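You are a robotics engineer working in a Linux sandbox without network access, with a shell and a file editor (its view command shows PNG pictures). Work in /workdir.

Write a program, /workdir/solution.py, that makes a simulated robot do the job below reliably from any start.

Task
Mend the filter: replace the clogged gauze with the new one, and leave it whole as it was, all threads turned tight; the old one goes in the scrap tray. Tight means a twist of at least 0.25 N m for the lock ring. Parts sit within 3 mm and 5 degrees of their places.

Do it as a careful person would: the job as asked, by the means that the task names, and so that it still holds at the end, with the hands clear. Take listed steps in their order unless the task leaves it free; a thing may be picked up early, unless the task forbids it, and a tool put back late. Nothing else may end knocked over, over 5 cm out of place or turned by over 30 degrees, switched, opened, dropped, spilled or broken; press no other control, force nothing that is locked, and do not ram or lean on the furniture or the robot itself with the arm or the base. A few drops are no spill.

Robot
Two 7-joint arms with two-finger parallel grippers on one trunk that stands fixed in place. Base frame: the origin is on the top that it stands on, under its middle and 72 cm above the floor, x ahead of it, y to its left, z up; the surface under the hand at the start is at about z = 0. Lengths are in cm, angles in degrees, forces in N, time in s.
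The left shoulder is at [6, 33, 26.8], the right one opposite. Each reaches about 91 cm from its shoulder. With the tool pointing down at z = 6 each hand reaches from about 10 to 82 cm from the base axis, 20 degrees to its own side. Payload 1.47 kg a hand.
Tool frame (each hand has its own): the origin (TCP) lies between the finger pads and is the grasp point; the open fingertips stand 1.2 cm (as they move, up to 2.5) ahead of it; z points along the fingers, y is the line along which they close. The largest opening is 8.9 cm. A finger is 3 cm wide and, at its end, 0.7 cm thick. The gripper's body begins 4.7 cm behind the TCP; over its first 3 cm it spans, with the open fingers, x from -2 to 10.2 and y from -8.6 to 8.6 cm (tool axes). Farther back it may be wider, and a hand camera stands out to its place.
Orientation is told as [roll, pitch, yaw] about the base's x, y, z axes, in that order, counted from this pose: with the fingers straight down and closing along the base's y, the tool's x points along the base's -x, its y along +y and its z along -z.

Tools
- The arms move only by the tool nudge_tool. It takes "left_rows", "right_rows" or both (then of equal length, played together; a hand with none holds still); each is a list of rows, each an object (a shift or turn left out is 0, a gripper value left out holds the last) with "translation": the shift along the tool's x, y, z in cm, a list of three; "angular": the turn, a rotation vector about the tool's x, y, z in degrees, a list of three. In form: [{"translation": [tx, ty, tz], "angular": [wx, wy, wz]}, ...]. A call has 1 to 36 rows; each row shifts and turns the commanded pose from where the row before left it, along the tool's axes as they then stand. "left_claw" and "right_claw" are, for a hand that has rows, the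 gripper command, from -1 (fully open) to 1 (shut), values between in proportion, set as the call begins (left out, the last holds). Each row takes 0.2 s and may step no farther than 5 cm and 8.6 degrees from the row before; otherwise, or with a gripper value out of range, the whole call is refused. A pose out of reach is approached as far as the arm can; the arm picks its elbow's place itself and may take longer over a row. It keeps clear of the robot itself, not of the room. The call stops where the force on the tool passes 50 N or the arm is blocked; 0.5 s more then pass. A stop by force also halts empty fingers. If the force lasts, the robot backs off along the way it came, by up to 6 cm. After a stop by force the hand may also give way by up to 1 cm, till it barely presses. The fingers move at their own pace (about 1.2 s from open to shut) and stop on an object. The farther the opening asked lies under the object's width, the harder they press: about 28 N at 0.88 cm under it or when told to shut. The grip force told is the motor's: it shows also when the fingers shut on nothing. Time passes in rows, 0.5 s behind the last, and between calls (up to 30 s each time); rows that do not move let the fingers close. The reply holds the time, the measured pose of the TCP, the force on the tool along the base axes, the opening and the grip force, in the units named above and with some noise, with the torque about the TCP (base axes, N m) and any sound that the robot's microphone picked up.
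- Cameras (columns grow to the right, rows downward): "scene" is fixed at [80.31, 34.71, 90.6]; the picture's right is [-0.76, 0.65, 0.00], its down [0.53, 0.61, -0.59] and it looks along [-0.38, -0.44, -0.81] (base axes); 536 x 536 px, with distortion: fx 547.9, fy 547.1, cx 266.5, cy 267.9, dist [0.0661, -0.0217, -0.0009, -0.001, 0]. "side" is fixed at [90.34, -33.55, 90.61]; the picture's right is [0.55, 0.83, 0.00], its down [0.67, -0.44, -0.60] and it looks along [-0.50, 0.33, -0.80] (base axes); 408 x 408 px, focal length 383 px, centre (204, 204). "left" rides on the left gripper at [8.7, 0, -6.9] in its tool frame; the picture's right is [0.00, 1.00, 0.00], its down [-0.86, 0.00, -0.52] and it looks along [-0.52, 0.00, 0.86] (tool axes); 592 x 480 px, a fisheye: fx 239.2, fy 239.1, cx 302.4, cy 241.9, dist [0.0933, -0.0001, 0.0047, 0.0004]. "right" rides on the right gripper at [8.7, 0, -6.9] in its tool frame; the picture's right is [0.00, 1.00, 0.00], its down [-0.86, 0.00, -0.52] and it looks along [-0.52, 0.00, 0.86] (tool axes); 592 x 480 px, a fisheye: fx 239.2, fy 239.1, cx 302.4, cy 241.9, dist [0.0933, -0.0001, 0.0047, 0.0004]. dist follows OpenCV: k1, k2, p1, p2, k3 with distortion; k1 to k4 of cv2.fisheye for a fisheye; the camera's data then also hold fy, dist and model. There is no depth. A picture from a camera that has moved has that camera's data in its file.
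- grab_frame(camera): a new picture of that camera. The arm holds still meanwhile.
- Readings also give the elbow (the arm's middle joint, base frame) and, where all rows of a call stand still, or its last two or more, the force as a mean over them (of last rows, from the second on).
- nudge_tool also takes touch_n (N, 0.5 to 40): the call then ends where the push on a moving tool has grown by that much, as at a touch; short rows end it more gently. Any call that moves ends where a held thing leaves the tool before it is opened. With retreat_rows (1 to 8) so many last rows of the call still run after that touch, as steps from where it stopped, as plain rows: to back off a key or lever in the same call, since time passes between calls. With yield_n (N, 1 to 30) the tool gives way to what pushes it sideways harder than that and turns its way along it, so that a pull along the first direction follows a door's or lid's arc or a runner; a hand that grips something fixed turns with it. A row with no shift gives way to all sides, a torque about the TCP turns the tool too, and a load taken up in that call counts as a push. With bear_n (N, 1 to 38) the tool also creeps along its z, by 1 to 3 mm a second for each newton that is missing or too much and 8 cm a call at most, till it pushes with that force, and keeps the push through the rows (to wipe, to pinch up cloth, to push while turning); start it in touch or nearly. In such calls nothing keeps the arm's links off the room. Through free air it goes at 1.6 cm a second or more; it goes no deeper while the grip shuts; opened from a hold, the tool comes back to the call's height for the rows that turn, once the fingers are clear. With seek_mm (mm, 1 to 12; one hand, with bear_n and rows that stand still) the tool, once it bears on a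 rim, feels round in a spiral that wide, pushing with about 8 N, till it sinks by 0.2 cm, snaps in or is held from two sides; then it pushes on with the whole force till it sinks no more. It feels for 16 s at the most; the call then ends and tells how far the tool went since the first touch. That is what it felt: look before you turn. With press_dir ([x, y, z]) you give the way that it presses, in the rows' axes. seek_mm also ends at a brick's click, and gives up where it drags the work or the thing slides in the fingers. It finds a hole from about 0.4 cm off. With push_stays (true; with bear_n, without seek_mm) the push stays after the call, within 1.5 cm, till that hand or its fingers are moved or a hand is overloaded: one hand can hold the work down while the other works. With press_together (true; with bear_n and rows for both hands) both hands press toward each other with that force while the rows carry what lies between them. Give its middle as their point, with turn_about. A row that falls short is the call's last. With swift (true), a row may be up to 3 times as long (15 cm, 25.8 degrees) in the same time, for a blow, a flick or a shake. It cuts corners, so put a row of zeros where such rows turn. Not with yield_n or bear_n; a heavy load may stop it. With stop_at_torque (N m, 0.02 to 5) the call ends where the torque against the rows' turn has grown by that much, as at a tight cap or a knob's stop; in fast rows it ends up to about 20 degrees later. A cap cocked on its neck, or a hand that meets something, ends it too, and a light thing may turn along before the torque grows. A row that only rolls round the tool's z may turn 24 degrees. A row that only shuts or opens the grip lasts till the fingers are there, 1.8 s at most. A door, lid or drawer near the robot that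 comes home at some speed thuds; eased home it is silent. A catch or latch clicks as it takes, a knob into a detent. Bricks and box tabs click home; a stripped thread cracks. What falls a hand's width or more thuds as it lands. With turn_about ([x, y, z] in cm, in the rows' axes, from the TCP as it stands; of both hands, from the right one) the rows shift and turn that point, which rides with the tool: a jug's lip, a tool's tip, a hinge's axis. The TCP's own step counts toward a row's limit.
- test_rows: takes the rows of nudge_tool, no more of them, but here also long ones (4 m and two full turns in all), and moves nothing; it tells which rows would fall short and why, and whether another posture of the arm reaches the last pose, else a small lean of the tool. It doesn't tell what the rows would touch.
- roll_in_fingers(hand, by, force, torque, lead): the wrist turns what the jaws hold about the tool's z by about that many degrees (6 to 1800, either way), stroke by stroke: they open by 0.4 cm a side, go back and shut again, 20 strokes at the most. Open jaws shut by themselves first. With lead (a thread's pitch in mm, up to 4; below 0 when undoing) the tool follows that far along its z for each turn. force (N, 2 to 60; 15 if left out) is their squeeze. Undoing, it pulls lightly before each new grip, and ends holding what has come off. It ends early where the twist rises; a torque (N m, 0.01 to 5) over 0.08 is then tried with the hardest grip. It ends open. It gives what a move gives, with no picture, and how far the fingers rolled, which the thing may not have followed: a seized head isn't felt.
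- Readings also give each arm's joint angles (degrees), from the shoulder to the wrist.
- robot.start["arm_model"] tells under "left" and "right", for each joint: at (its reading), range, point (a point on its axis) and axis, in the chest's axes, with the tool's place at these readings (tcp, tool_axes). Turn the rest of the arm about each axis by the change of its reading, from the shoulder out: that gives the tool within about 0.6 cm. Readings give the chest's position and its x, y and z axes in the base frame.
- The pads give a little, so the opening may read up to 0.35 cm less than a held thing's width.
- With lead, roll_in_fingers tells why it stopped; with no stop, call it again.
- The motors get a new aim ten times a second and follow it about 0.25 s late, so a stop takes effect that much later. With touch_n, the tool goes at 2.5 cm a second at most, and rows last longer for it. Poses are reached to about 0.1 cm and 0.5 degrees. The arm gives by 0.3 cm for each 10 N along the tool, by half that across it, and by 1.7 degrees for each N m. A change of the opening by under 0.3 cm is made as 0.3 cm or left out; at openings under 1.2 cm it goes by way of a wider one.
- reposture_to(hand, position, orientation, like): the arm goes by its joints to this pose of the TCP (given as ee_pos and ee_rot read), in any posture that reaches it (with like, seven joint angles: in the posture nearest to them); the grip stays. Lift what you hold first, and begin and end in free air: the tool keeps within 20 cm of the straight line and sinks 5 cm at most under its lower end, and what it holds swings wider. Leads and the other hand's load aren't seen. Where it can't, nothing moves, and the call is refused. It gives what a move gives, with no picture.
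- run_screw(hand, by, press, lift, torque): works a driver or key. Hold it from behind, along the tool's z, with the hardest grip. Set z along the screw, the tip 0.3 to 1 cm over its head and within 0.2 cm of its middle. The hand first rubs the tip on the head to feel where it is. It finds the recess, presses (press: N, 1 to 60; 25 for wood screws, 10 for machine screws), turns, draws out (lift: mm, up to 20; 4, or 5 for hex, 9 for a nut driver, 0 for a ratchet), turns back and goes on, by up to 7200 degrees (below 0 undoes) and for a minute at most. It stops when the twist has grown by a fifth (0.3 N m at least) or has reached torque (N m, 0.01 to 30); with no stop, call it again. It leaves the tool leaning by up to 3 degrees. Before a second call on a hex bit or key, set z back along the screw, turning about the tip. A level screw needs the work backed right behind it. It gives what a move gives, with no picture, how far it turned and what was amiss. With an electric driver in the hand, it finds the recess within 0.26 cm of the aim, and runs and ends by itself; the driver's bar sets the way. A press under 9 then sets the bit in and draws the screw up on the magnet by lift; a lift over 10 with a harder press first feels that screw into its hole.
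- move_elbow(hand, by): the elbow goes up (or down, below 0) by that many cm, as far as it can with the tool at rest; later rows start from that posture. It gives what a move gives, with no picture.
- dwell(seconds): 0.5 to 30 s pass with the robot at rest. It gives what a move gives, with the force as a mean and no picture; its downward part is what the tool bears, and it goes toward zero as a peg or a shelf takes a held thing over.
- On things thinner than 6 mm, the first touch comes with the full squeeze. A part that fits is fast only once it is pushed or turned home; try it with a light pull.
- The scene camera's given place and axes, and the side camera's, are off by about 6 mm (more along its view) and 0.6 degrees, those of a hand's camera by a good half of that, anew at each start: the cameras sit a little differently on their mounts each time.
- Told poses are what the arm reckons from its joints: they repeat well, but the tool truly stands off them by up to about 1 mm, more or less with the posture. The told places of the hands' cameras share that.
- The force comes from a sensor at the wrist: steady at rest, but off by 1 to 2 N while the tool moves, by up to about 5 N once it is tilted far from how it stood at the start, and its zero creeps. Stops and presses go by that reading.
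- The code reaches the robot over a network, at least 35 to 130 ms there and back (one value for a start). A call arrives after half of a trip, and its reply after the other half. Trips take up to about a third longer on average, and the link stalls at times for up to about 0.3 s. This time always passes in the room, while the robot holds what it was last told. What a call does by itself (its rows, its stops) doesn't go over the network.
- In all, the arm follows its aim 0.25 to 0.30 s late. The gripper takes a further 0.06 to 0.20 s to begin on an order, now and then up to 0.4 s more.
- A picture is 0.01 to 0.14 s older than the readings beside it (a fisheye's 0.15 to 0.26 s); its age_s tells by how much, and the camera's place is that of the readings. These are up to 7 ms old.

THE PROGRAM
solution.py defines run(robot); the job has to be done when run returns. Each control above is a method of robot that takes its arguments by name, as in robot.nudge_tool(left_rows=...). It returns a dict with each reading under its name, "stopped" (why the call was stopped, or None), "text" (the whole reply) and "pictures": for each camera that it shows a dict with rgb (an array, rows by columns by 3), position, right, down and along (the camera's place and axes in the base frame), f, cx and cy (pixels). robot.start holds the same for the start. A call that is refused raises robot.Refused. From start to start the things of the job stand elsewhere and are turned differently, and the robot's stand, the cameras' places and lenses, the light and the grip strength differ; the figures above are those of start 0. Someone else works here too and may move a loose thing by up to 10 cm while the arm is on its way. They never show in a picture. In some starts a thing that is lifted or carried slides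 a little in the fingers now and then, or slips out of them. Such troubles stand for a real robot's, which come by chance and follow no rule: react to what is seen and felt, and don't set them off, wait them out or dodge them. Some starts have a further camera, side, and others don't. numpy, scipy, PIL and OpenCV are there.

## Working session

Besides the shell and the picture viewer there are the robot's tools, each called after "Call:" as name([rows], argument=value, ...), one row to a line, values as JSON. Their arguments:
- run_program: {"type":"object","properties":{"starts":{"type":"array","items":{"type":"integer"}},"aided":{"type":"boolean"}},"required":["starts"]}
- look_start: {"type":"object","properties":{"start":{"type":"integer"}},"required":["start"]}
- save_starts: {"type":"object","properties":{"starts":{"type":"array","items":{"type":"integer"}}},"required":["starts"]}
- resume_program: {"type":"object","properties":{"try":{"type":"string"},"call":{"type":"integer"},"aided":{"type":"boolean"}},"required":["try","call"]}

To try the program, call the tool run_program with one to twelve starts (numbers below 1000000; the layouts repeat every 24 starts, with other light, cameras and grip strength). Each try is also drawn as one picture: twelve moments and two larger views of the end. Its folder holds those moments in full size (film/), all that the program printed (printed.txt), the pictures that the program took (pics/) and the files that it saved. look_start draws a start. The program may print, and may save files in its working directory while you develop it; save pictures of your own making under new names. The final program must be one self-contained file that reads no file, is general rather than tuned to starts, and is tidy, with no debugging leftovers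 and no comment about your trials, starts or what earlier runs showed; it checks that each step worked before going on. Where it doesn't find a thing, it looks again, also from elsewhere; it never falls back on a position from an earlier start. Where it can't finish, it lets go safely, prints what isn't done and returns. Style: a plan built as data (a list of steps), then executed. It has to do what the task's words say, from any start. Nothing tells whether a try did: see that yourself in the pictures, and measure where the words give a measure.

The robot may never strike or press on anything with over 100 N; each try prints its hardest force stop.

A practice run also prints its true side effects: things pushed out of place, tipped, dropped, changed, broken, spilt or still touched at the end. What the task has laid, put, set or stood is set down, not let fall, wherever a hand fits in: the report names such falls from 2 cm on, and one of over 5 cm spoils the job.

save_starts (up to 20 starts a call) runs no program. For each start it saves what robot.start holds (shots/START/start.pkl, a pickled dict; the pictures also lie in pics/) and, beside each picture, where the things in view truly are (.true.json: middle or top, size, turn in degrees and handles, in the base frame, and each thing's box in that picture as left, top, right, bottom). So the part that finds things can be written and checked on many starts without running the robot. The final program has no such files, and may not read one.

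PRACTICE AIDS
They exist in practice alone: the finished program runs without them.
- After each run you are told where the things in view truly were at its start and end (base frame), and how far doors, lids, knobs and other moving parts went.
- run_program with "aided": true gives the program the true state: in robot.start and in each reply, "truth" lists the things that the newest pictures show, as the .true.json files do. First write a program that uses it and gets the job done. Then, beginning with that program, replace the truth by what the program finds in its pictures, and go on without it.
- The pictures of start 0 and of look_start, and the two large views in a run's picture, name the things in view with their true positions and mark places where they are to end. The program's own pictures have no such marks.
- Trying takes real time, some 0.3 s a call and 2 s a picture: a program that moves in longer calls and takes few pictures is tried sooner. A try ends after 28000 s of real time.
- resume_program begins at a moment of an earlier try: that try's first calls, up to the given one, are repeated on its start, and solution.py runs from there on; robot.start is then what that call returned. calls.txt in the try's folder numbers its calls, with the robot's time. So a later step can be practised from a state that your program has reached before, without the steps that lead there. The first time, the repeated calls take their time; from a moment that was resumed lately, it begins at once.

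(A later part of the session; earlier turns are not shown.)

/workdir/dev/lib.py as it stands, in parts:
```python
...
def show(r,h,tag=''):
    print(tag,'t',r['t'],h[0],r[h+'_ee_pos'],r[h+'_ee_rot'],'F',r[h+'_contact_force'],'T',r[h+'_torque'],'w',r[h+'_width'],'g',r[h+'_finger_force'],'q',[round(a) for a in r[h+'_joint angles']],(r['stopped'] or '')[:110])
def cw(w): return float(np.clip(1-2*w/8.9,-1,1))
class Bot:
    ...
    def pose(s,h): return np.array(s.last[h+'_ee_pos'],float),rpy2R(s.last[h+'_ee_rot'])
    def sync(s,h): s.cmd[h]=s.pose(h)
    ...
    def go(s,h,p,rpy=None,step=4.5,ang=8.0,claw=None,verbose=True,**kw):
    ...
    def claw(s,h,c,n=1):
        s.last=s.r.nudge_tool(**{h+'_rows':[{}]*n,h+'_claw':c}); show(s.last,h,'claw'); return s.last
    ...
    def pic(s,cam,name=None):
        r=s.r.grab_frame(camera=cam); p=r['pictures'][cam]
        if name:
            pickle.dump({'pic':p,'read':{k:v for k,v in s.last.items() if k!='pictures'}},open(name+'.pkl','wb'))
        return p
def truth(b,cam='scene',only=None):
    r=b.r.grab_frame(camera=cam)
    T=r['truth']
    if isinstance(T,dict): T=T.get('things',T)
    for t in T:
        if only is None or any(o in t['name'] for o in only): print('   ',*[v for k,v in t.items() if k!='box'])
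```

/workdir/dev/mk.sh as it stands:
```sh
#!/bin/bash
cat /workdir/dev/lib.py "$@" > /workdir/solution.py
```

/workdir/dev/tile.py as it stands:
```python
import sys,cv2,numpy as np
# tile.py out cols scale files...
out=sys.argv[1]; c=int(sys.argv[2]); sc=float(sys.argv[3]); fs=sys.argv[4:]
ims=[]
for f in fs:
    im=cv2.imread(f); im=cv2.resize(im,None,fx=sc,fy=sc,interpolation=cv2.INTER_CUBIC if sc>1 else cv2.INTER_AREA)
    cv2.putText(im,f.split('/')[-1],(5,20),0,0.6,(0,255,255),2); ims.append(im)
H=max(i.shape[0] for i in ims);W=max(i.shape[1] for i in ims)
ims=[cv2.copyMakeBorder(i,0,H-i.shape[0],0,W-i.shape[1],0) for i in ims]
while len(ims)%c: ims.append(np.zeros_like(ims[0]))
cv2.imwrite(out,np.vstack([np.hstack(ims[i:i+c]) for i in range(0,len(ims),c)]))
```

```bash
cd /workdir; tail -2 runs/008_start0/calls.txt; cat > dev/e7.py <<'E'
def run(robot):
    b=Bot(robot); h='right'
    b.sync(h)
    b.go(h,[41,-15,14],[0,0,22],claw=cw(6))
    b.go(h,[41,-15,14],[0,0,-60])
    b.claw(h,cw(3.7)); b.claw(h,cw(3.7),2); b.pic(h)
    for z in (14.2,14.5,15,16,17,19,22,25):
        r=b.go(h,[41,-15,z],touch_n=12)
        if r['stopped']: break
        if z in (15,17,22): truth(b,'scene',['ring','canis','cap','gauze'])
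    b.pic(h); truth(b,'side')
    b.go(h,[49,-30,25]); b.pic(h)
    b.go(h,[49,-30,10]); b.pic(h)
    b.go(h,[49,-30,5.5],touch_n=4,step=0.4); b.pic(h); truth(b,'side')
    b.claw(h,cw(6.5)); b.claw(h,cw(6.5),2)
    b.go(h,[49,-30,22]); b.pic(h); truth(b,'side')
    b.go(h,[41,-15,22]); b.pic(h); truth(b,h)
    b.go(h,[41,-15,16.5]); b.pic(h)
    b.go(h,[46,-20,15],[0,0,-45]); b.pic(h)
E
dev/mk.sh dev/e7.py
```

```text
91 142.8 s nudge_tool
92 142.9 s grab_frame
```

Call:
resume_program(try="runs/008_start0", call=91, aided=true)

```text
start 0: the program ran to its end; ended at 178 s after 37 calls; force stops 0; side effects: none; picture: runs/009_start0/film.png
truly, at the start (base frame, cm): gauze middle [50.5, -20.4, 2.9], turned -143.0 degrees; filter canister middle [41.0, -15.0, 11.3], turned 90.0 degrees; magnet rod middle [41.0, -15.0, 13.9], turned 90.0 degrees; lock ring middle [41.0, -15.0, 7.3], turned 90.0 degrees; scrap top [45.6, 16.0, 0.4], turned 111.0 degrees; magnet stand middle [37.0, -39.0, 1.5], turned 90.0 degrees; leaflet middle [20.0, 4.4, 13.3], turned 100.0 degrees; scrap tray middle [45.6, 16.0, 1.3], turned 111.0 degrees
truly, at the end (base frame, cm): gauze middle [50.5, -20.4, 2.9], turned -143.0 degrees; flow baffle middle [41.0, -15.0, 13.0], turned 90.0 degrees; filter canister middle [48.9, -30.1, 3.9], turned -151.0 degrees; magnet rod middle [37.1, -39.0, 3.6], turned 60.0 degrees; lock ring middle [48.9, -30.1, 1.2], turned -114.0 degrees; clogged gauze middle [41.0, -15.0, 9.9], turned 90.0 degrees; scrap top [45.6, 16.0, 0.4], turned 111.0 degrees; magnet stand middle [37.0, -39.0, 1.5], turned 90.0 degrees; leaflet middle [20.0, 4.4, 13.3], turned 100.0 degrees; scrap tray middle [45.6, 16.0, 1.3], turned 111.0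 degrees
.0, 7.8] -151.0 0 [0.0, 7.8]
    magnet rod [37.1, -39.0, 3.6] [2.4, 2.4, 6.1] 60.0 0 [0.5, 6.6]
    lock ring [48.9, -30.1, 1.2] [5.9, 5.9, 2.3] -114.0 0 [0.0, 2.3]
    clogged gauze [41.0, -15.0, 9.9] [2.9, 2.9, 5.8] 90.0 0 [7.0, 12.8]
    scrap [45.6, 16.0, 0.4] [13.4, 10.4] 111.0
    magnet stand [37.0, -39.0, 1.5] [4.8, 4.8, 3.0] 90.0 0 [0.0, 3.0]
    leaflet [20.0, 4.4, 13.3] [42.0, 19.3, 26.5] 100.0 0 [0.0, 26.5]
claw t 169.3 r [48.79, -30.05, 6.33] [0.0, -0.2, -60.3] F [-0.2, 0.3, 0.6] T [-0.07, -0.02, 0.01] w 6.43 g 0.0 q [5, 9, -1, 137, 0, 34, -116] 
claw t 170.3 r [48.79, -30.04, 6.34] [0.0, -0.2, -60.3] F [-0.4, 0.5, 0.4] T [-0.08, -0.06, 0.01] w 6.43 g 0.0 q [5, 9, -1, 137, 0, 34, -116] 
go t 171.8 r [48.93, -30.11, 22.02] [0.1, -0.3, -60.3] F [-0.9, 0.3, 0.0] T [-0.06, -0.13, -0.01] w 6.43 g 0.0 q [5, -7, -1, 126, 0, 61, -116] 
    gauze [50.5, -20.4, 2.9] [2.9, 2.9, 5.8] -143.0 0 [0.0, 5.8]
    flow baffle [41.0, -15.0, 13.0] [3.2, 3.2, 1.8] 90.0 0 [12.1, 13.9]
    filter canister [48.9, -30.1, 3.9] [5.0, 5.0, 7.8] -151.0 0 [0.0, 7.8]
    magnet rod [37.1, -39.0, 3.6] [2.4, 2.4, 6.1] 60.0 0 [0.5, 6.6]
    lock ring [48.9, -30.1, 1.2] [5.9, 5.9, 2.3] -114.0 0 [0.0, 2.3]
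    clogged gauze [41.0, -15.0, 9.9] [2.9, 2.9, 5.8] 90.0 0 [7.0, 12.8]
    scrap [45.6, 16.0, 0.4] [13.4, 10.4] 111.0
    magnet stand [37.0, -39.0, 1.5] [4.8, 4.8, 3.0] 90.0 0 [0.0, 3.0]
go t 174.2 r [41.08, -15.11, 22.01] [0.0, -0.2, -60.3] F [-0.5, 0.6, 0.1] T [-0.11, -0.09, 0.0] w 6.43 g 0.0 q [14, -14, 12, 133, 3, 61, -95] 
    gauze [50.5, -20.4, 2.9] [2.9, 2.9, 5.8] -143.0 0 [0.0, 5.8]
    flow baffle [41.0, -15.0, 13.0] [3.2, 3.2, 1.8] 90.0 0 [12.1, 13.9]
    filter canister [48.9, -30.1, 3.9] [5.0, 5.0, 7.8] -151.0 0 [0.0, 7.8]
    magnet rod [37.1, -39.0, 3.6] [2.4, 2.4, 6.1] 60.0 0 [0.5, 6.6]
    lock ring [48.9, -30.1, 1.2] [5.9, 5.9, 2.3] -114.0 0 [0.0, 2.3]
    clogged gauze [41.0, -15.0, 9.9] [2.9, 2.9, 5.8] 90.0 0 [7.0, 12.8]
    scrap [45.6, 16.0, 0.4] [13.4, 10.4] 111.0
    leaflet [20.0, 4.4, 13.3] [42.0, 19.3, 26.5] 100.0 0 [0.0, 26.5]
    magnet stand [37.0, -39.0, 1.5] [4.8, 4.8, 3.0] 90.0 0 [0.0, 3.0]
    scrap tray [45.6, 16.0, 1.3] [14.0, 11.0, 2.5] 111.0 0 [0.0, 2.5]
go t 175.5 r [41.09, -15.11, 16.54] [-0.1, -0.2, -60.2] F [-0.8, 0.3, 0.2] T [-0.07, -0.12, 0.01] w 6.43 g 0.0 q [14, -10, 12, 138, 2, 52, -95] 
go t 177.4 r [45.92, -19.99, 14.96] [-0.2, 0.3, -45.0] F [-0.6, 0.2, 0.3] T [-0.05, -0.08, 0.01] w 6.43 g 0.0 q [11, -3, 6, 134, 1, 49, -118]
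```

```bash
cd /workdir; cut -c1-170 runs/009_start0/printed.txt | grep -v "scrap\|leaflet\|magnet" | head -42; P=runs/009_start0/pics; python3 dev/tile.py view/a.png 3 1.1 $(ls $P/*right.png)
```

```text
go t 144.1 r [40.89, -15.0, 13.77] [-0.3, 0.1, 21.7] F [-0.7, 0.1, 0.1] T [-0.03, -0.11, 0.01] w 6.0 g 0.0 q [18, -7, 9, 141, 1, 46, -175] 
go t 146.9 r [40.87, -15.01, 13.75] [0.0, -0.2, -60.4] F [-0.4, 0.4, 0.7] T [-0.07, -0.06, 0.0] w 6.0 g 0.2 q [13, -7, 14, 141, 2, 46, -94] 
claw t 148.7 r [40.87, -15.0, 13.75] [0.0, -0.2, -60.3] F [-0.6, 0.2, 0.5] T [-0.06, -0.07, 0.0] w 4.32 g 16.5 q [13, -7, 14, 141, 2, 46, -94] 
claw t 149.7 r [40.87, -15.0, 13.75] [0.0, -0.2, -60.3] F [-0.5, 0.4, 0.7] T [-0.1, -0.06, 0.01] w 4.32 g 16.6 q [13, -7, 14, 141, 2, 46, -94] 
go t 150.7 r [40.86, -14.97, 13.93] [0.0, -0.2, -60.3] F [-0.3, 0.1, -0.6] T [-0.05, -0.04, -0.01] w 4.32 g 16.1 q [13, -8, 14, 141, 2, 47, -94] 
go t 151.5 r [40.89, -14.98, 14.23] [0.0, -0.2, -60.3] F [-0.4, 0.0, -0.5] T [-0.03, -0.05, 0.0] w 4.32 g 16.2 q [13, -8, 14, 140, 2, 47, -94] 
go t 152.4 r [40.87, -14.99, 14.73] [0.0, -0.2, -60.3] F [-0.7, 0.5, -0.4] T [-0.08, -0.1, 0.01] w 4.32 g 16.8 q [13, -8, 14, 140, 2, 48, -94] 
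    gauze [50.5, -20.4, 2.9] [2.9, 2.9, 5.8] -143.0 0 [0.0, 5.8]
    filter canister [41.0, -15.0, 12.3] [5.0, 5.0, 7.8] -151.0 0 [8.4, 16.2]
    lock ring [41.0, -15.0, 8.3] [5.9, 5.9, 2.3] -113.0 0 [7.2, 9.5]
go t 153.5 r [40.91, -14.99, 15.83] [0.0, -0.2, -60.3] F [-0.5, 0.4, -0.7] T [-0.08, -0.08, -0.01] w 4.32 g 16.7 q [13, -10, 14, 139, 3, 50, -94] 
go t 154.6 r [40.89, -15.01, 16.74] [0.0, -0.2, -60.3] F [-0.7, 0.4, -0.3] T [-0.07, -0.1, 0.0] w 4.32 g 16.8 q [13, -10, 14, 138, 3, 52, -95] 
    gauze [50.5, -20.4, 2.9] [2.9, 2.9, 5.8] -143.0 0 [0.0, 5.8]
    filter canister [41.0, -15.1, 14.3] [5.0, 5.0, 7.8] -151.0 0 [10.4, 18.2]
    lock ring [41.0, -15.1, 10.4] [5.9, 5.9, 2.3] -113.0 0 [9.2, 11.5]
go t 156.1 r [40.89, -15.05, 18.8] [0.0, -0.2, -60.3] F [-0.5, 0.4, -0.8] T [-0.08, -0.07, 0.01] w 4.32 g 16.6 q [13, -12, 14, 137, 3, 55, -95] 
go t 157.9 r [40.89, -15.01, 21.81] [0.0, -0.2, -60.3] F [-0.5, 0.4, -0.7] T [-0.08, -0.08, 0.0] w 4.32 g 16.1 q [14, -14, 13, 133, 3, 61, -95] 
    gauze [50.5, -20.4, 2.9] [2.9, 2.9, 5.8] -143.0 0 [0.0, 5.8]
    filter canister [41.0, -15.1, 19.4] [5.0, 5.0, 7.8] -151.0 0 [15.5, 23.3]
    lock ring [41.0, -15.1, 15.4] [5.9, 5.9, 2.3] -113.0 0 [14.2, 16.5]
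    clogged gauze [41.0, -15.0, 9.9] [2.9, 2.9, 5.8] 90.0 0 [7.0, 12.8]
go t 159.9 r [40.86, -15.0, 24.78] [0.0, -0.2, -60.3] F [-0.6, 0.4, -0.6] T [-0.08, -0.09, 0.0] w 4.32 g 16.6 q [14, -16, 13, 130, 4, 66, -95] 
    gauze [50.5, -20.4, 2.9] [2.9, 2.9, 5.8] -143.0 0 [0.0, 5.8]
    flow baffle [41.0, -15.0, 13.0] [3.2, 3.2, 1.8] 90.0 0 [12.1, 13.9]
    filter canister [40.9, -15.1, 22.3] [5.0, 5.0, 7.8] -151.0 0 [18.4, 26.2]
    lock ring [41.0, -15.0, 18.4] [5.9, 5.9, 2.3] -113.0 0 [17.2, 19.5]
    clogged gauze [41.0, -15.0, 9.9] [2.9, 2.9, 5.8] 90.0 0 [7.0, 12.8]
go t 162.4 r [48.81, -29.95, 24.78] [0.0, -0.2, -60.3] F [-0.7, 0.5, -0.5] T [-0.1, -0.1, 0.0] w 4.32 g 16.0 q [5, -8, -1, 123, 0, 66, -115] 
go t 163.9 r [48.87, -29.95, 9.79] [0.0, -0.2, -60.3] F [-0.7, 0.6, -0.4] T [-0.1, -0.11, 0.0] w 4.32 g 16.4 q [5, 4, -1, 136, 0, 40, -115] 
go t 166.8 r [48.82, -29.96, 6.34] [0.0, -0.2, -60.3] F [-0.9, 0.4, 0.7] T [-0.09, -0.11, 0.01] w 4.32 g 16.9 q [5, 9, -1, 137, 0, 34, -116] stopped in row 11 (right hand
    gauze [50.5, -20.4, 2.9] [2.9, 2.9, 5.8] -143.0 0 [0.0, 5.8]
    flow baffle [41.0, -15.0, 13.0] [3.2, 3.2, 1.8] 90.0 0 [12.1, 13.9]
    filter canister [48.9, -30.1, 3.9] [5.0, 5.0, 7.8] -151.0 0 [0.0, 7.8]
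    lock ring [48.9, -30.1, 1.2] [5.9, 5.9, 2.3] -114.0 0 [0.0, 2.3]
    clogged gauze [41.0, -15.0, 9.9] [2.9, 2.9, 5.8] 90.0 0 [7.0, 12.8]
claw t 169.3 r [48.79, -30.05, 6.33] [0.0, -0.2, -60.3] F [-0.2, 0.3, 0.6] T [-0.07, -0.02, 0.01] w 6.43 g 0.0 q [5, 9, -1, 137, 0, 34, -116] 
claw t 170.3 r [48.79, -30.04, 6.34] [0.0, -0.2, -60.3] F [-0.4, 0.5, 0.4] T [-0.08, -0.06, 0.01] w 6.43 g 0.0 q [5, 9, -1, 137, 0, 34, -116] 
go t 171.8 r [48.93, -30.11, 22.02] [0.1, -0.3, -60.3] F [-0.9, 0.3, 0.0] T [-0.06, -0.13, -0.01] w 6.43 g 0.0 q [5, -7, -1, 126, 0, 61, -116] 
    gauze [50.5, -20.4, 2.9] [2.9, 2.9, 5.8] -143.0 0 [0.0, 5.8]
    flow baffle [41.0, -15.0, 13.0] [3.2, 3.2, 1.8] 90.0 0 [12.1, 13.9]
    filter canister [48.9, -30.1, 3.9] [5.0, 5.0, 7.8] -151.0 0 [0.0, 7.8]
    lock ring [48.9, -30.1, 1.2] [5.9, 5.9, 2.3] -114.0 0 [0.0, 2.3]
```

View /workdir/view/a.png

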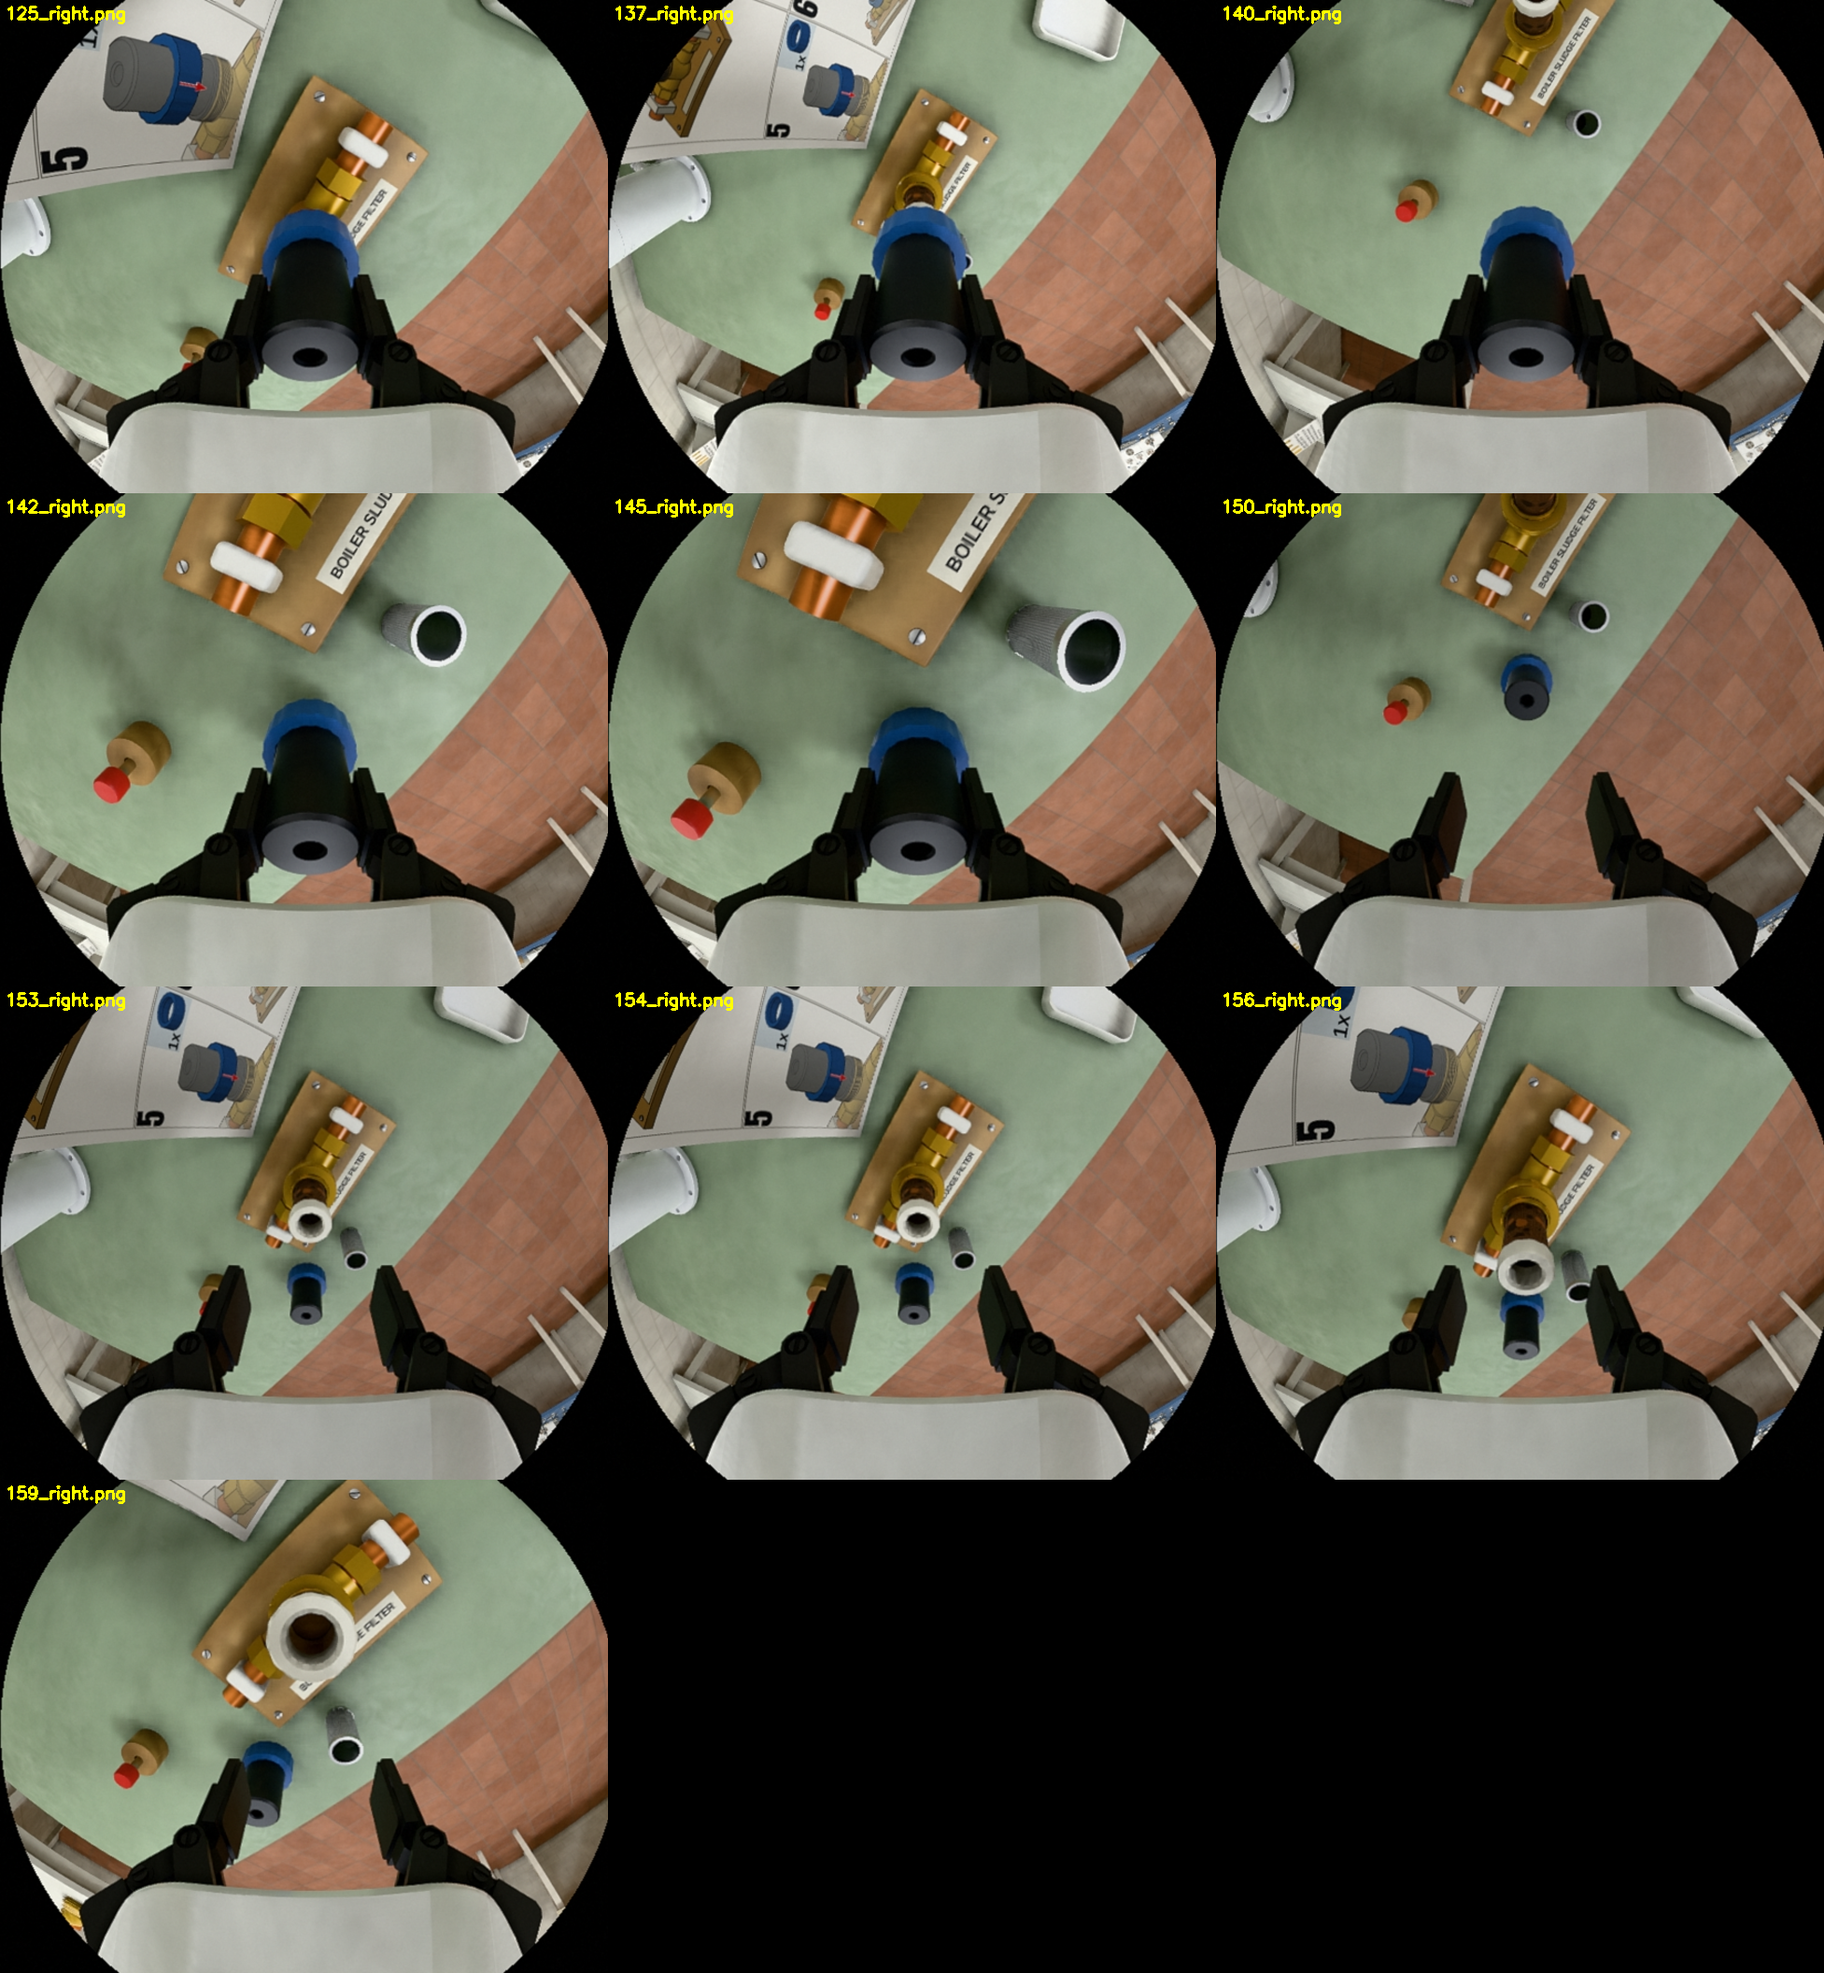

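```bash
cd /workdir; tail -4 runs/009_start0/calls.txt; cat >> dev/lib.py <<'E'
def where(b,name,cams=('side','scene','right')):
    for c in cams:
        T=b.r.grab_frame(camera=c)['truth']
        if isinstance(T,dict): T=T.get('things',T)
        for t in T:
            if t['name']==name:
                print('   ',name,t['centre'],t['yaw'],t['tilt'],t['foot_top_z']); return np.array(t['centre'])
def exact(b,h,p,rpy=None):
    b.go(h,p,rpy,verbose=False); b.last=b.r.dwell(seconds=0.5)
    for i in range(3):
        e=np.array(p)-b.pose(h)[0]
        if np.abs(e).max()<0.04: break
        R=b.cmd[h][1]
        b.last=b.r.nudge_tool(**{h+'_rows':[{'translation':(R.T@e).tolist()},{},{}]})
    show(b.last,h,'exact%d'%i)
E
cat > dev/e8.py <<'E'
def run(robot):
    b=Bot(robot); h='right'
    exact(b,h,[41,-15,18],[0,0,-60]); b.claw(h,cw(5))
    exact(b,h,[41,-15,15.1])
    b.claw(h,cw(2.8)); b.claw(h,cw(2.8),2); b.pic(h)
    for z in (15.3,15.6,16,17,19):
        r=b.go(h,[41,-15,z],touch_n=12)
        if r['stopped']: break
    where(b,'flow baffle'); where(b,'clogged gauze'); b.pic(h)
    b.go(h,[44,-46,19]); b.go(h,[44,-46,5]); b.go(h,[44,-46,2],touch_n=2,step=0.3); b.pic(h)
    b.claw(h,cw(5)); b.claw(h,cw(5),1); b.go(h,[44,-46,12]); b.pic(h);  where(b,'flow baffle')
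    b.go(h,[44,-46,19]);exact(b,h,[41,-15,19]); b.pic(h); exact(b,h,[41,-15,12.5]); b.pic(h)
    b.claw(h,cw(2.5)); b.claw(h,cw(2.5),2); b.pic(h)
    for z in (12.7,13,13.5,15,19):
        r=b.go(h,[41,-15,z],touch_n=12)
        if r['stopped']: break
    where(b,'clogged gauze'); b.pic(h)
    b.go(h,[48,-10,19]); b.pic(h)
    b.go(h,[45.6,16,19],[0,0,-130]); b.pic(h); b.go(h,[45.6,16,8]);b.go(h,[45.6,16,4],touch_n=2,step=0.3)
    b.claw(h,cw(5)); b.claw(h,cw(5),1); b.go(h,[45.6,16,19]); b.pic(h); where(b,'clogged gauze')
    b.go(h,[41,-15,19],[0,0,-60]); b.pic(h); b.go(h,[41,-15,12],[0,0,-60]); b.pic(h); b.go(h,[46,-20,10],[0,0,-45]); b.pic(h)
    exact(b,h,[50.5,-20.4,14],[0,0,-10]); b.pic(h); exact(b,h,[50.5,-20.4,5.5]); b.pic(h)
    b.claw(h,cw(2.5)); b.claw(h,cw(2.5),2); b.pic(h)
    b.go(h,[50.5,-20.4,15]); exact(b,h,[41,-15,15],[0,0,-60]); b.pic(h); where(b,'gauze')
E
dev/mk.sh dev/e8.py
```

```text
125 175.5 s nudge_tool
126 175.6 s grab_frame
127 177.4 s nudge_tool
128 177.6 s grab_frame
```

Call:
resume_program(try="runs/009_start0", call=125, aided=true)

```text
start 0: the program ran to its end; ended at 269 s after 92 calls; force stops 0; side effects: sf gauze is still touched; picture: runs/010_start0/film.png
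truly, at the start (base frame, cm): gauze middle [50.5, -20.4, 2.9], turned -143.0 degrees; filter canister middle [41.0, -15.0, 11.3], turned 90.0 degrees; magnet rod middle [41.0, -15.0, 13.9], turned 90.0 degrees; lock ring middle [41.0, -15.0, 7.3], turned 90.0 degrees; scrap top [45.6, 16.0, 0.4], turned 111.0 degrees; magnet stand middle [37.0, -39.0, 1.5], turned 90.0 degrees; leaflet middle [20.0, 4.4, 13.3], turned 100.0 degrees; scrap tray middle [45.6, 16.0, 1.3], turned 111.0 degrees
truly, at the end (base frame, cm): gauze middle [41.1, -15.0, 12.4], turned 167.0 degrees; flow baffle middle [44.5, -46.0, 6.0], turned 86.0 degrees; filter canister middle [48.9, -30.1, 3.9], turned -151.0 degrees; magnet rod middle [37.1, -39.0, 3.6], turned 60.0 degrees; lock ring middle [48.9, -30.1, 1.2], turned -114.0 degrees; clogged gauze middle [44.5, -46.0, 2.9], turned 88.0 degrees; scrap top [45.6, 16.0, 0.4], turned 111.0 degrees; magnet stand middle [37.0, -39.0, 1.5], turned 90.0 degrees; leaflet middle [20.0, 4.4, 13.3], turned 100.0 degrees; scrap tray middle [45.6, 16.0, 1.3], turned 111.0 degrees
-0.07, -0.14, 0.0] w 2.48 g 0.0 q [17, -12, 10, 137, 2, 55, -94] 
    clogged gauze [44.5, -46.0, 2.9] 88.0 0 [0.0, 5.8]
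go t 232.1 r [48.08, -9.96, 18.93] [0.4, -0.4, -60.2] F [-0.3, 0.4, 0.2] T [-0.07, -0.07, 0.0] w 2.48 g 0.0 q [17, 4, 12, 119, -2, 57, -90] 
go t 234.7 r [45.75, 15.97, 18.99] [0.1, 0.0, -130.2] F [-0.6, 0.0, -0.1] T [-0.04, -0.12, 0.0] w 2.48 g 0.0 q [43, 34, 12, 76, -7, 70, 5] 
go t 236.2 r [45.58, 16.05, 7.95] [0.0, 0.0, -130.0] F [-0.8, 0.6, -0.2] T [-0.09, -0.11, 0.01] w 2.48 g 0.0 q [43, 41, 11, 85, -9, 56, 6] 
go t 239.7 r [45.57, 16.03, 3.93] [0.0, 0.0, -130.0] F [-0.8, 0.4, 0.2] T [-0.08, -0.13, 0.01] w 2.48 g 0.1 q [43, 44, 10, 86, -10, 51, 7] 
claw t 240.9 r [45.57, 16.02, 3.91] [0.0, 0.0, -130.0] F [-0.5, 0.5, 0.1] T [-0.09, -0.09, 0.0] w 4.96 g 0.0 q [43, 44, 10, 86, -10, 51, 7] 
claw t 241.7 r [45.57, 16.02, 3.91] [0.0, 0.0, -130.0] F [-0.7, 0.1, 0.3] T [-0.04, -0.12, 0.01] w 4.96 g 0.1 q [43, 44, 10, 86, -10, 51, 7] 
go t 243.2 r [45.56, 15.96, 18.84] [0.0, 0.0, -129.9] F [-0.5, 0.0, -0.6] T [-0.03, -0.06, 0.0] w 4.96 g 0.0 q [42, 34, 12, 77, -7, 70, 5] 
    clogged gauze [44.5, -46.0, 2.9] 88.0 0 [0.0, 5.8]
go t 246.1 r [40.96, -15.06, 18.89] [-0.1, 0.0, -60.1] F [-0.8, 0.7, -0.1] T [-0.12, -0.11, 0.0] w 4.96 g 0.1 q [19, -12, 8, 136, 2, 56, -94] 
go t 247.3 r [41.02, -14.98, 11.92] [-0.1, 0.0, -60.1] F [-0.8, 0.3, 0.5] T [-0.06, -0.13, -0.01] w 4.96 g 0.0 q [19, -5, 8, 142, 1, 43, -93] 
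go t 248.4 r [46.06, -20.05, 9.93] [-0.2, 0.2, -44.9] F [-0.7, 0.3, 0.2] T [-0.07, -0.12, 0.0] w 4.96 g 0.2 q [14, 3, 4, 137, 0, 40, -117] 
exact2 t 253.8 r [50.46, -20.41, 14.01] [0.0, 0.1, -9.9] F [-0.6, 0.4, -0.2] T [-0.09, -0.08, 0.0] w 4.96 g 0.1 q [12, 5, 4, 126, 0, 49, -154] 
exact2 t 258.5 r [50.46, -20.36, 5.52] [0.0, 0.1, -9.9] F [-0.7, 0.2, 0.3] T [-0.05, -0.1, 0.02] w 4.96 g 0.0 q [12, 15, 4, 130, -2, 35, -153] 
claw t 259.9 r [50.47, -20.37, 5.52] [0.0, 0.1, -9.9] F [-0.5, 0.0, 0.6] T [-0.04, -0.07, 0.02] w 2.88 g 18.3 q [12, 15, 4, 130, -2, 35, -153] 
claw t 260.9 r [50.47, -20.37, 5.52] [0.0, 0.1, -9.9] F [-0.7, 0.4, 0.5] T [-0.09, -0.1, 0.01] w 2.88 g 18.7 q [12, 15, 4, 130, -2, 35, -153] 
go t 262.3 r [50.36, -20.42, 15.09] [-0.1, 0.1, -9.9] F [-0.7, 0.2, -0.4] T [-0.06, -0.11, 0.0] w 2.88 g 18.2 q [11, 4, 5, 126, 0, 50, -154] 
exact2 t 269.1 r [41.0, -14.98, 15.04] [-0.3, -0.1, -59.8] F [-0.5, 0.2, 0.2] T [-0.06, -0.08, 0.0] w 2.88 g 17.9 q [16, -8, 12, 139, 2, 49, -94] 
    gauze [41.1, -15.0, 12.4] 167.0 0 [9.5, 15.3]
```

```bash
cd /workdir; cut -c1-170 runs/010_start0/printed.txt | head -34; P=runs/010_start0/pics; python3 dev/tile.py view/a.png 4 0.8 $(ls $P/*right.png)
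```

```text
exact2 t 181.9 r [40.98, -14.98, 18.04] [-0.1, 0.2, -60.3] F [-0.4, 0.3, 0.3] T [-0.06, -0.07, 0.0] w 6.43 g 0.2 q [15, -11, 12, 137, 3, 54, -95] 
claw t 183.2 r [40.98, -15.0, 17.94] [-0.1, 0.2, -60.3] F [-0.5, 0.3, 0.4] T [-0.08, -0.08, 0.0] w 4.96 g 0.0 q [15, -11, 12, 137, 3, 54, -95] 
exact2 t 188.8 r [41.08, -14.99, 15.1] [-0.1, 0.2, -60.3] F [-0.4, 0.1, 0.3] T [-0.03, -0.05, 0.01] w 4.96 g 0.0 q [15, -8, 12, 139, 3, 49, -95] 
claw t 190.3 r [41.07, -14.99, 15.1] [-0.1, 0.2, -60.3] F [-0.5, 0.0, 0.4] T [-0.03, -0.07, 0.0] w 3.12 g 18.0 q [15, -8, 12, 140, 3, 49, -95] 
claw t 191.3 r [41.07, -14.99, 15.1] [-0.1, 0.2, -60.3] F [-0.6, 0.1, 0.1] T [-0.03, -0.09, 0.01] w 3.12 g 18.0 q [15, -8, 12, 140, 3, 49, -95] 
go t 192.3 r [41.05, -15.0, 15.31] [-0.1, 0.2, -60.3] F [-0.6, 0.1, -0.1] T [-0.04, -0.1, 0.0] w 3.12 g 18.7 q [15, -9, 12, 139, 3, 49, -95] 
go t 193.1 r [41.04, -15.01, 15.64] [-0.1, 0.2, -60.3] F [-0.6, 0.4, -0.2] T [-0.09, -0.09, 0.0] w 3.12 g 18.1 q [15, -9, 12, 139, 3, 50, -95] 
go t 194.0 r [41.01, -15.01, 16.06] [-0.1, 0.2, -60.3] F [-0.4, 0.4, -0.1] T [-0.09, -0.07, 0.01] w 3.12 g 18.4 q [15, -10, 12, 139, 3, 51, -95] 
go t 195.0 r [41.04, -14.98, 17.09] [-0.1, 0.2, -60.3] F [-0.6, 0.4, -0.4] T [-0.08, -0.08, 0.0] w 3.12 g 18.4 q [15, -10, 12, 138, 3, 52, -95] 
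go t 196.4 r [41.03, -15.0, 19.02] [-0.1, 0.2, -60.3] F [-0.3, 0.6, -0.5] T [-0.11, -0.04, 0.0] w 3.12 g 18.2 q [15, -12, 12, 136, 3, 56, -95] 
    flow baffle [41.1, -15.0, 17.0] 90.0 0 [16.0, 17.9]
    clogged gauze [41.2, -14.9, 13.6] 90.0 5 [10.5, 16.6]
go t 199.6 r [44.04, -46.01, 18.9] [-0.1, 0.3, -60.2] F [-0.5, 0.6, -0.5] T [-0.1, -0.07, 0.01] w 3.12 g 18.7 q [-2, -10, -16, 134, -3, 56, -136] 
go t 201.6 r [44.47, -46.01, 5.6] [0.5, -0.4, -60.2] F [1.1, 0.4, 11.0] T [-0.12, -0.02, 0.01] w 3.04 g 16.4 q [-2, 6, -17, 143, 4, 31, -141] 
go t 202.6 r [44.5, -46.02, 5.58] [0.6, -0.4, -60.2] F [-0.2, 0.1, 1.0] T [-0.07, -0.06, 0.01] w 3.04 g 15.9 q [-2, 6, -17, 143, 4, 31, -141] stopped in row 2 (right hand
claw t 204.7 r [44.43, -46.11, 5.56] [0.6, -0.4, -60.3] F [-0.4, 0.3, 0.5] T [-0.06, -0.06, 0.01] w 4.96 g 0.0 q [-2, 6, -17, 143, 4, 31, -142] 
claw t 205.5 r [44.44, -46.09, 5.57] [0.6, -0.4, -60.2] F [-0.5, 0.2, 0.4] T [-0.04, -0.08, 0.0] w 4.96 g 0.1 q [-2, 6, -17, 143, 4, 31, -142] 
go t 206.6 r [43.84, -46.12, 12.0] [0.6, -0.5, -60.2] F [-0.4, 0.4, 0.1] T [-0.08, -0.06, 0.01] w 4.96 g 0.1 q [-2, -4, -17, 141, -2, 42, -138] 
    flow baffle [44.5, -46.0, 6.0] 86.0 0 [5.1, 6.9]
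go t 207.8 r [43.98, -46.1, 19.02] [0.6, -0.5, -60.2] F [-0.5, 0.5, -0.3] T [-0.08, -0.06, 0.0] w 4.96 g 0.1 q [-2, -11, -16, 135, -4, 55, -136] 
exact2 t 216.4 r [41.02, -14.99, 19.09] [0.5, -0.5, -60.2] F [-0.5, 0.2, 0.0] T [-0.05, -0.09, 0.01] w 4.96 g 0.0 q [16, -13, 11, 137, 2, 55, -94] 
exact2 t 222.3 r [41.01, -14.95, 12.47] [0.5, -0.5, -60.2] F [-0.8, 0.6, 0.4] T [-0.11, -0.13, 0.0] w 4.96 g 0.0 q [16, -6, 11, 142, 1, 43, -93] 
claw t 223.7 r [41.1, -15.02, 12.45] [0.6, -0.4, -60.2] F [-0.9, 0.8, 0.5] T [-0.14, -0.14, 0.01] w 2.48 g 0.1 q [16, -6, 11, 142, 1, 43, -93] 
claw t 224.7 r [41.1, -15.02, 12.45] [0.6, -0.5, -60.2] F [-0.8, 0.6, 0.2] T [-0.11, -0.13, 0.0] w 2.48 g 0.1 q [16, -6, 11, 142, 1, 43, -93] 
go t 225.7 r [41.08, -15.01, 12.66] [0.6, -0.5, -60.2] F [-0.7, 0.7, 0.1] T [-0.13, -0.1, 0.01] w 2.48 g 0.2 q [16, -6, 11, 142, 1, 44, -93] 
go t 226.5 r [41.05, -14.99, 12.98] [0.6, -0.5, -60.2] F [-0.6, 0.4, 0.2] T [-0.07, -0.08, 0.01] w 2.48 g 0.1 q [16, -6, 11, 142, 1, 44, -93] 
go t 227.4 r [41.06, -15.01, 13.49] [0.6, -0.5, -60.2] F [-0.3, 0.7, 0.1] T [-0.12, -0.05, 0.01] w 2.48 g 0.1 q [16, -7, 11, 141, 1, 45, -93] 
go t 228.6 r [41.03, -15.01, 14.94] [0.6, -0.5, -60.2] F [-0.5, 0.7, 0.2] T [-0.12, -0.07, 0.0] w 2.48 g 0.1 q [16, -9, 11, 140, 2, 48, -94] 
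go t 230.8 r [41.04, -15.02, 19.0] [0.5, -0.4, -60.3] F [-1.0, 0.3, 0.4] T [-0.07, -0.14, 0.0] w 2.48 g 0.0 q [17, -12, 10, 137, 2, 55, -94] 
    clogged gauze [44.5, -46.0, 2.9] 88.0 0 [0.0, 5.8]
go t 232.1 r [48.08, -9.96, 18.93] [0.4, -0.4, -60.2] F [-0.3, 0.4, 0.2] T [-0.07, -0.07, 0.0] w 2.48 g 0.0 q [17, 4, 12, 119, -2, 57, -90] 
go t 234.7 r [45.75, 15.97, 18.99] [0.1, 0.0, -130.2] F [-0.6, 0.0, -0.1] T [-0.04, -0.12, 0.0] w 2.48 g 0.0 q [43, 34, 12, 76, -7, 70, 5] 
go t 236.2 r [45.58, 16.05, 7.95] [0.0, 0.0, -130.0] F [-0.8, 0.6, -0.2] T [-0.09, -0.11, 0.01] w 2.48 g 0.0 q [43, 41, 11, 85, -9, 56, 6] 
go t 239.7 r [45.57, 16.03, 3.93] [0.0, 0.0, -130.0] F [-0.8, 0.4, 0.2] T [-0.08, -0.13, 0.01] w 2.48 g 0.1 q [43, 44, 10, 86, -10, 51, 7] 
```

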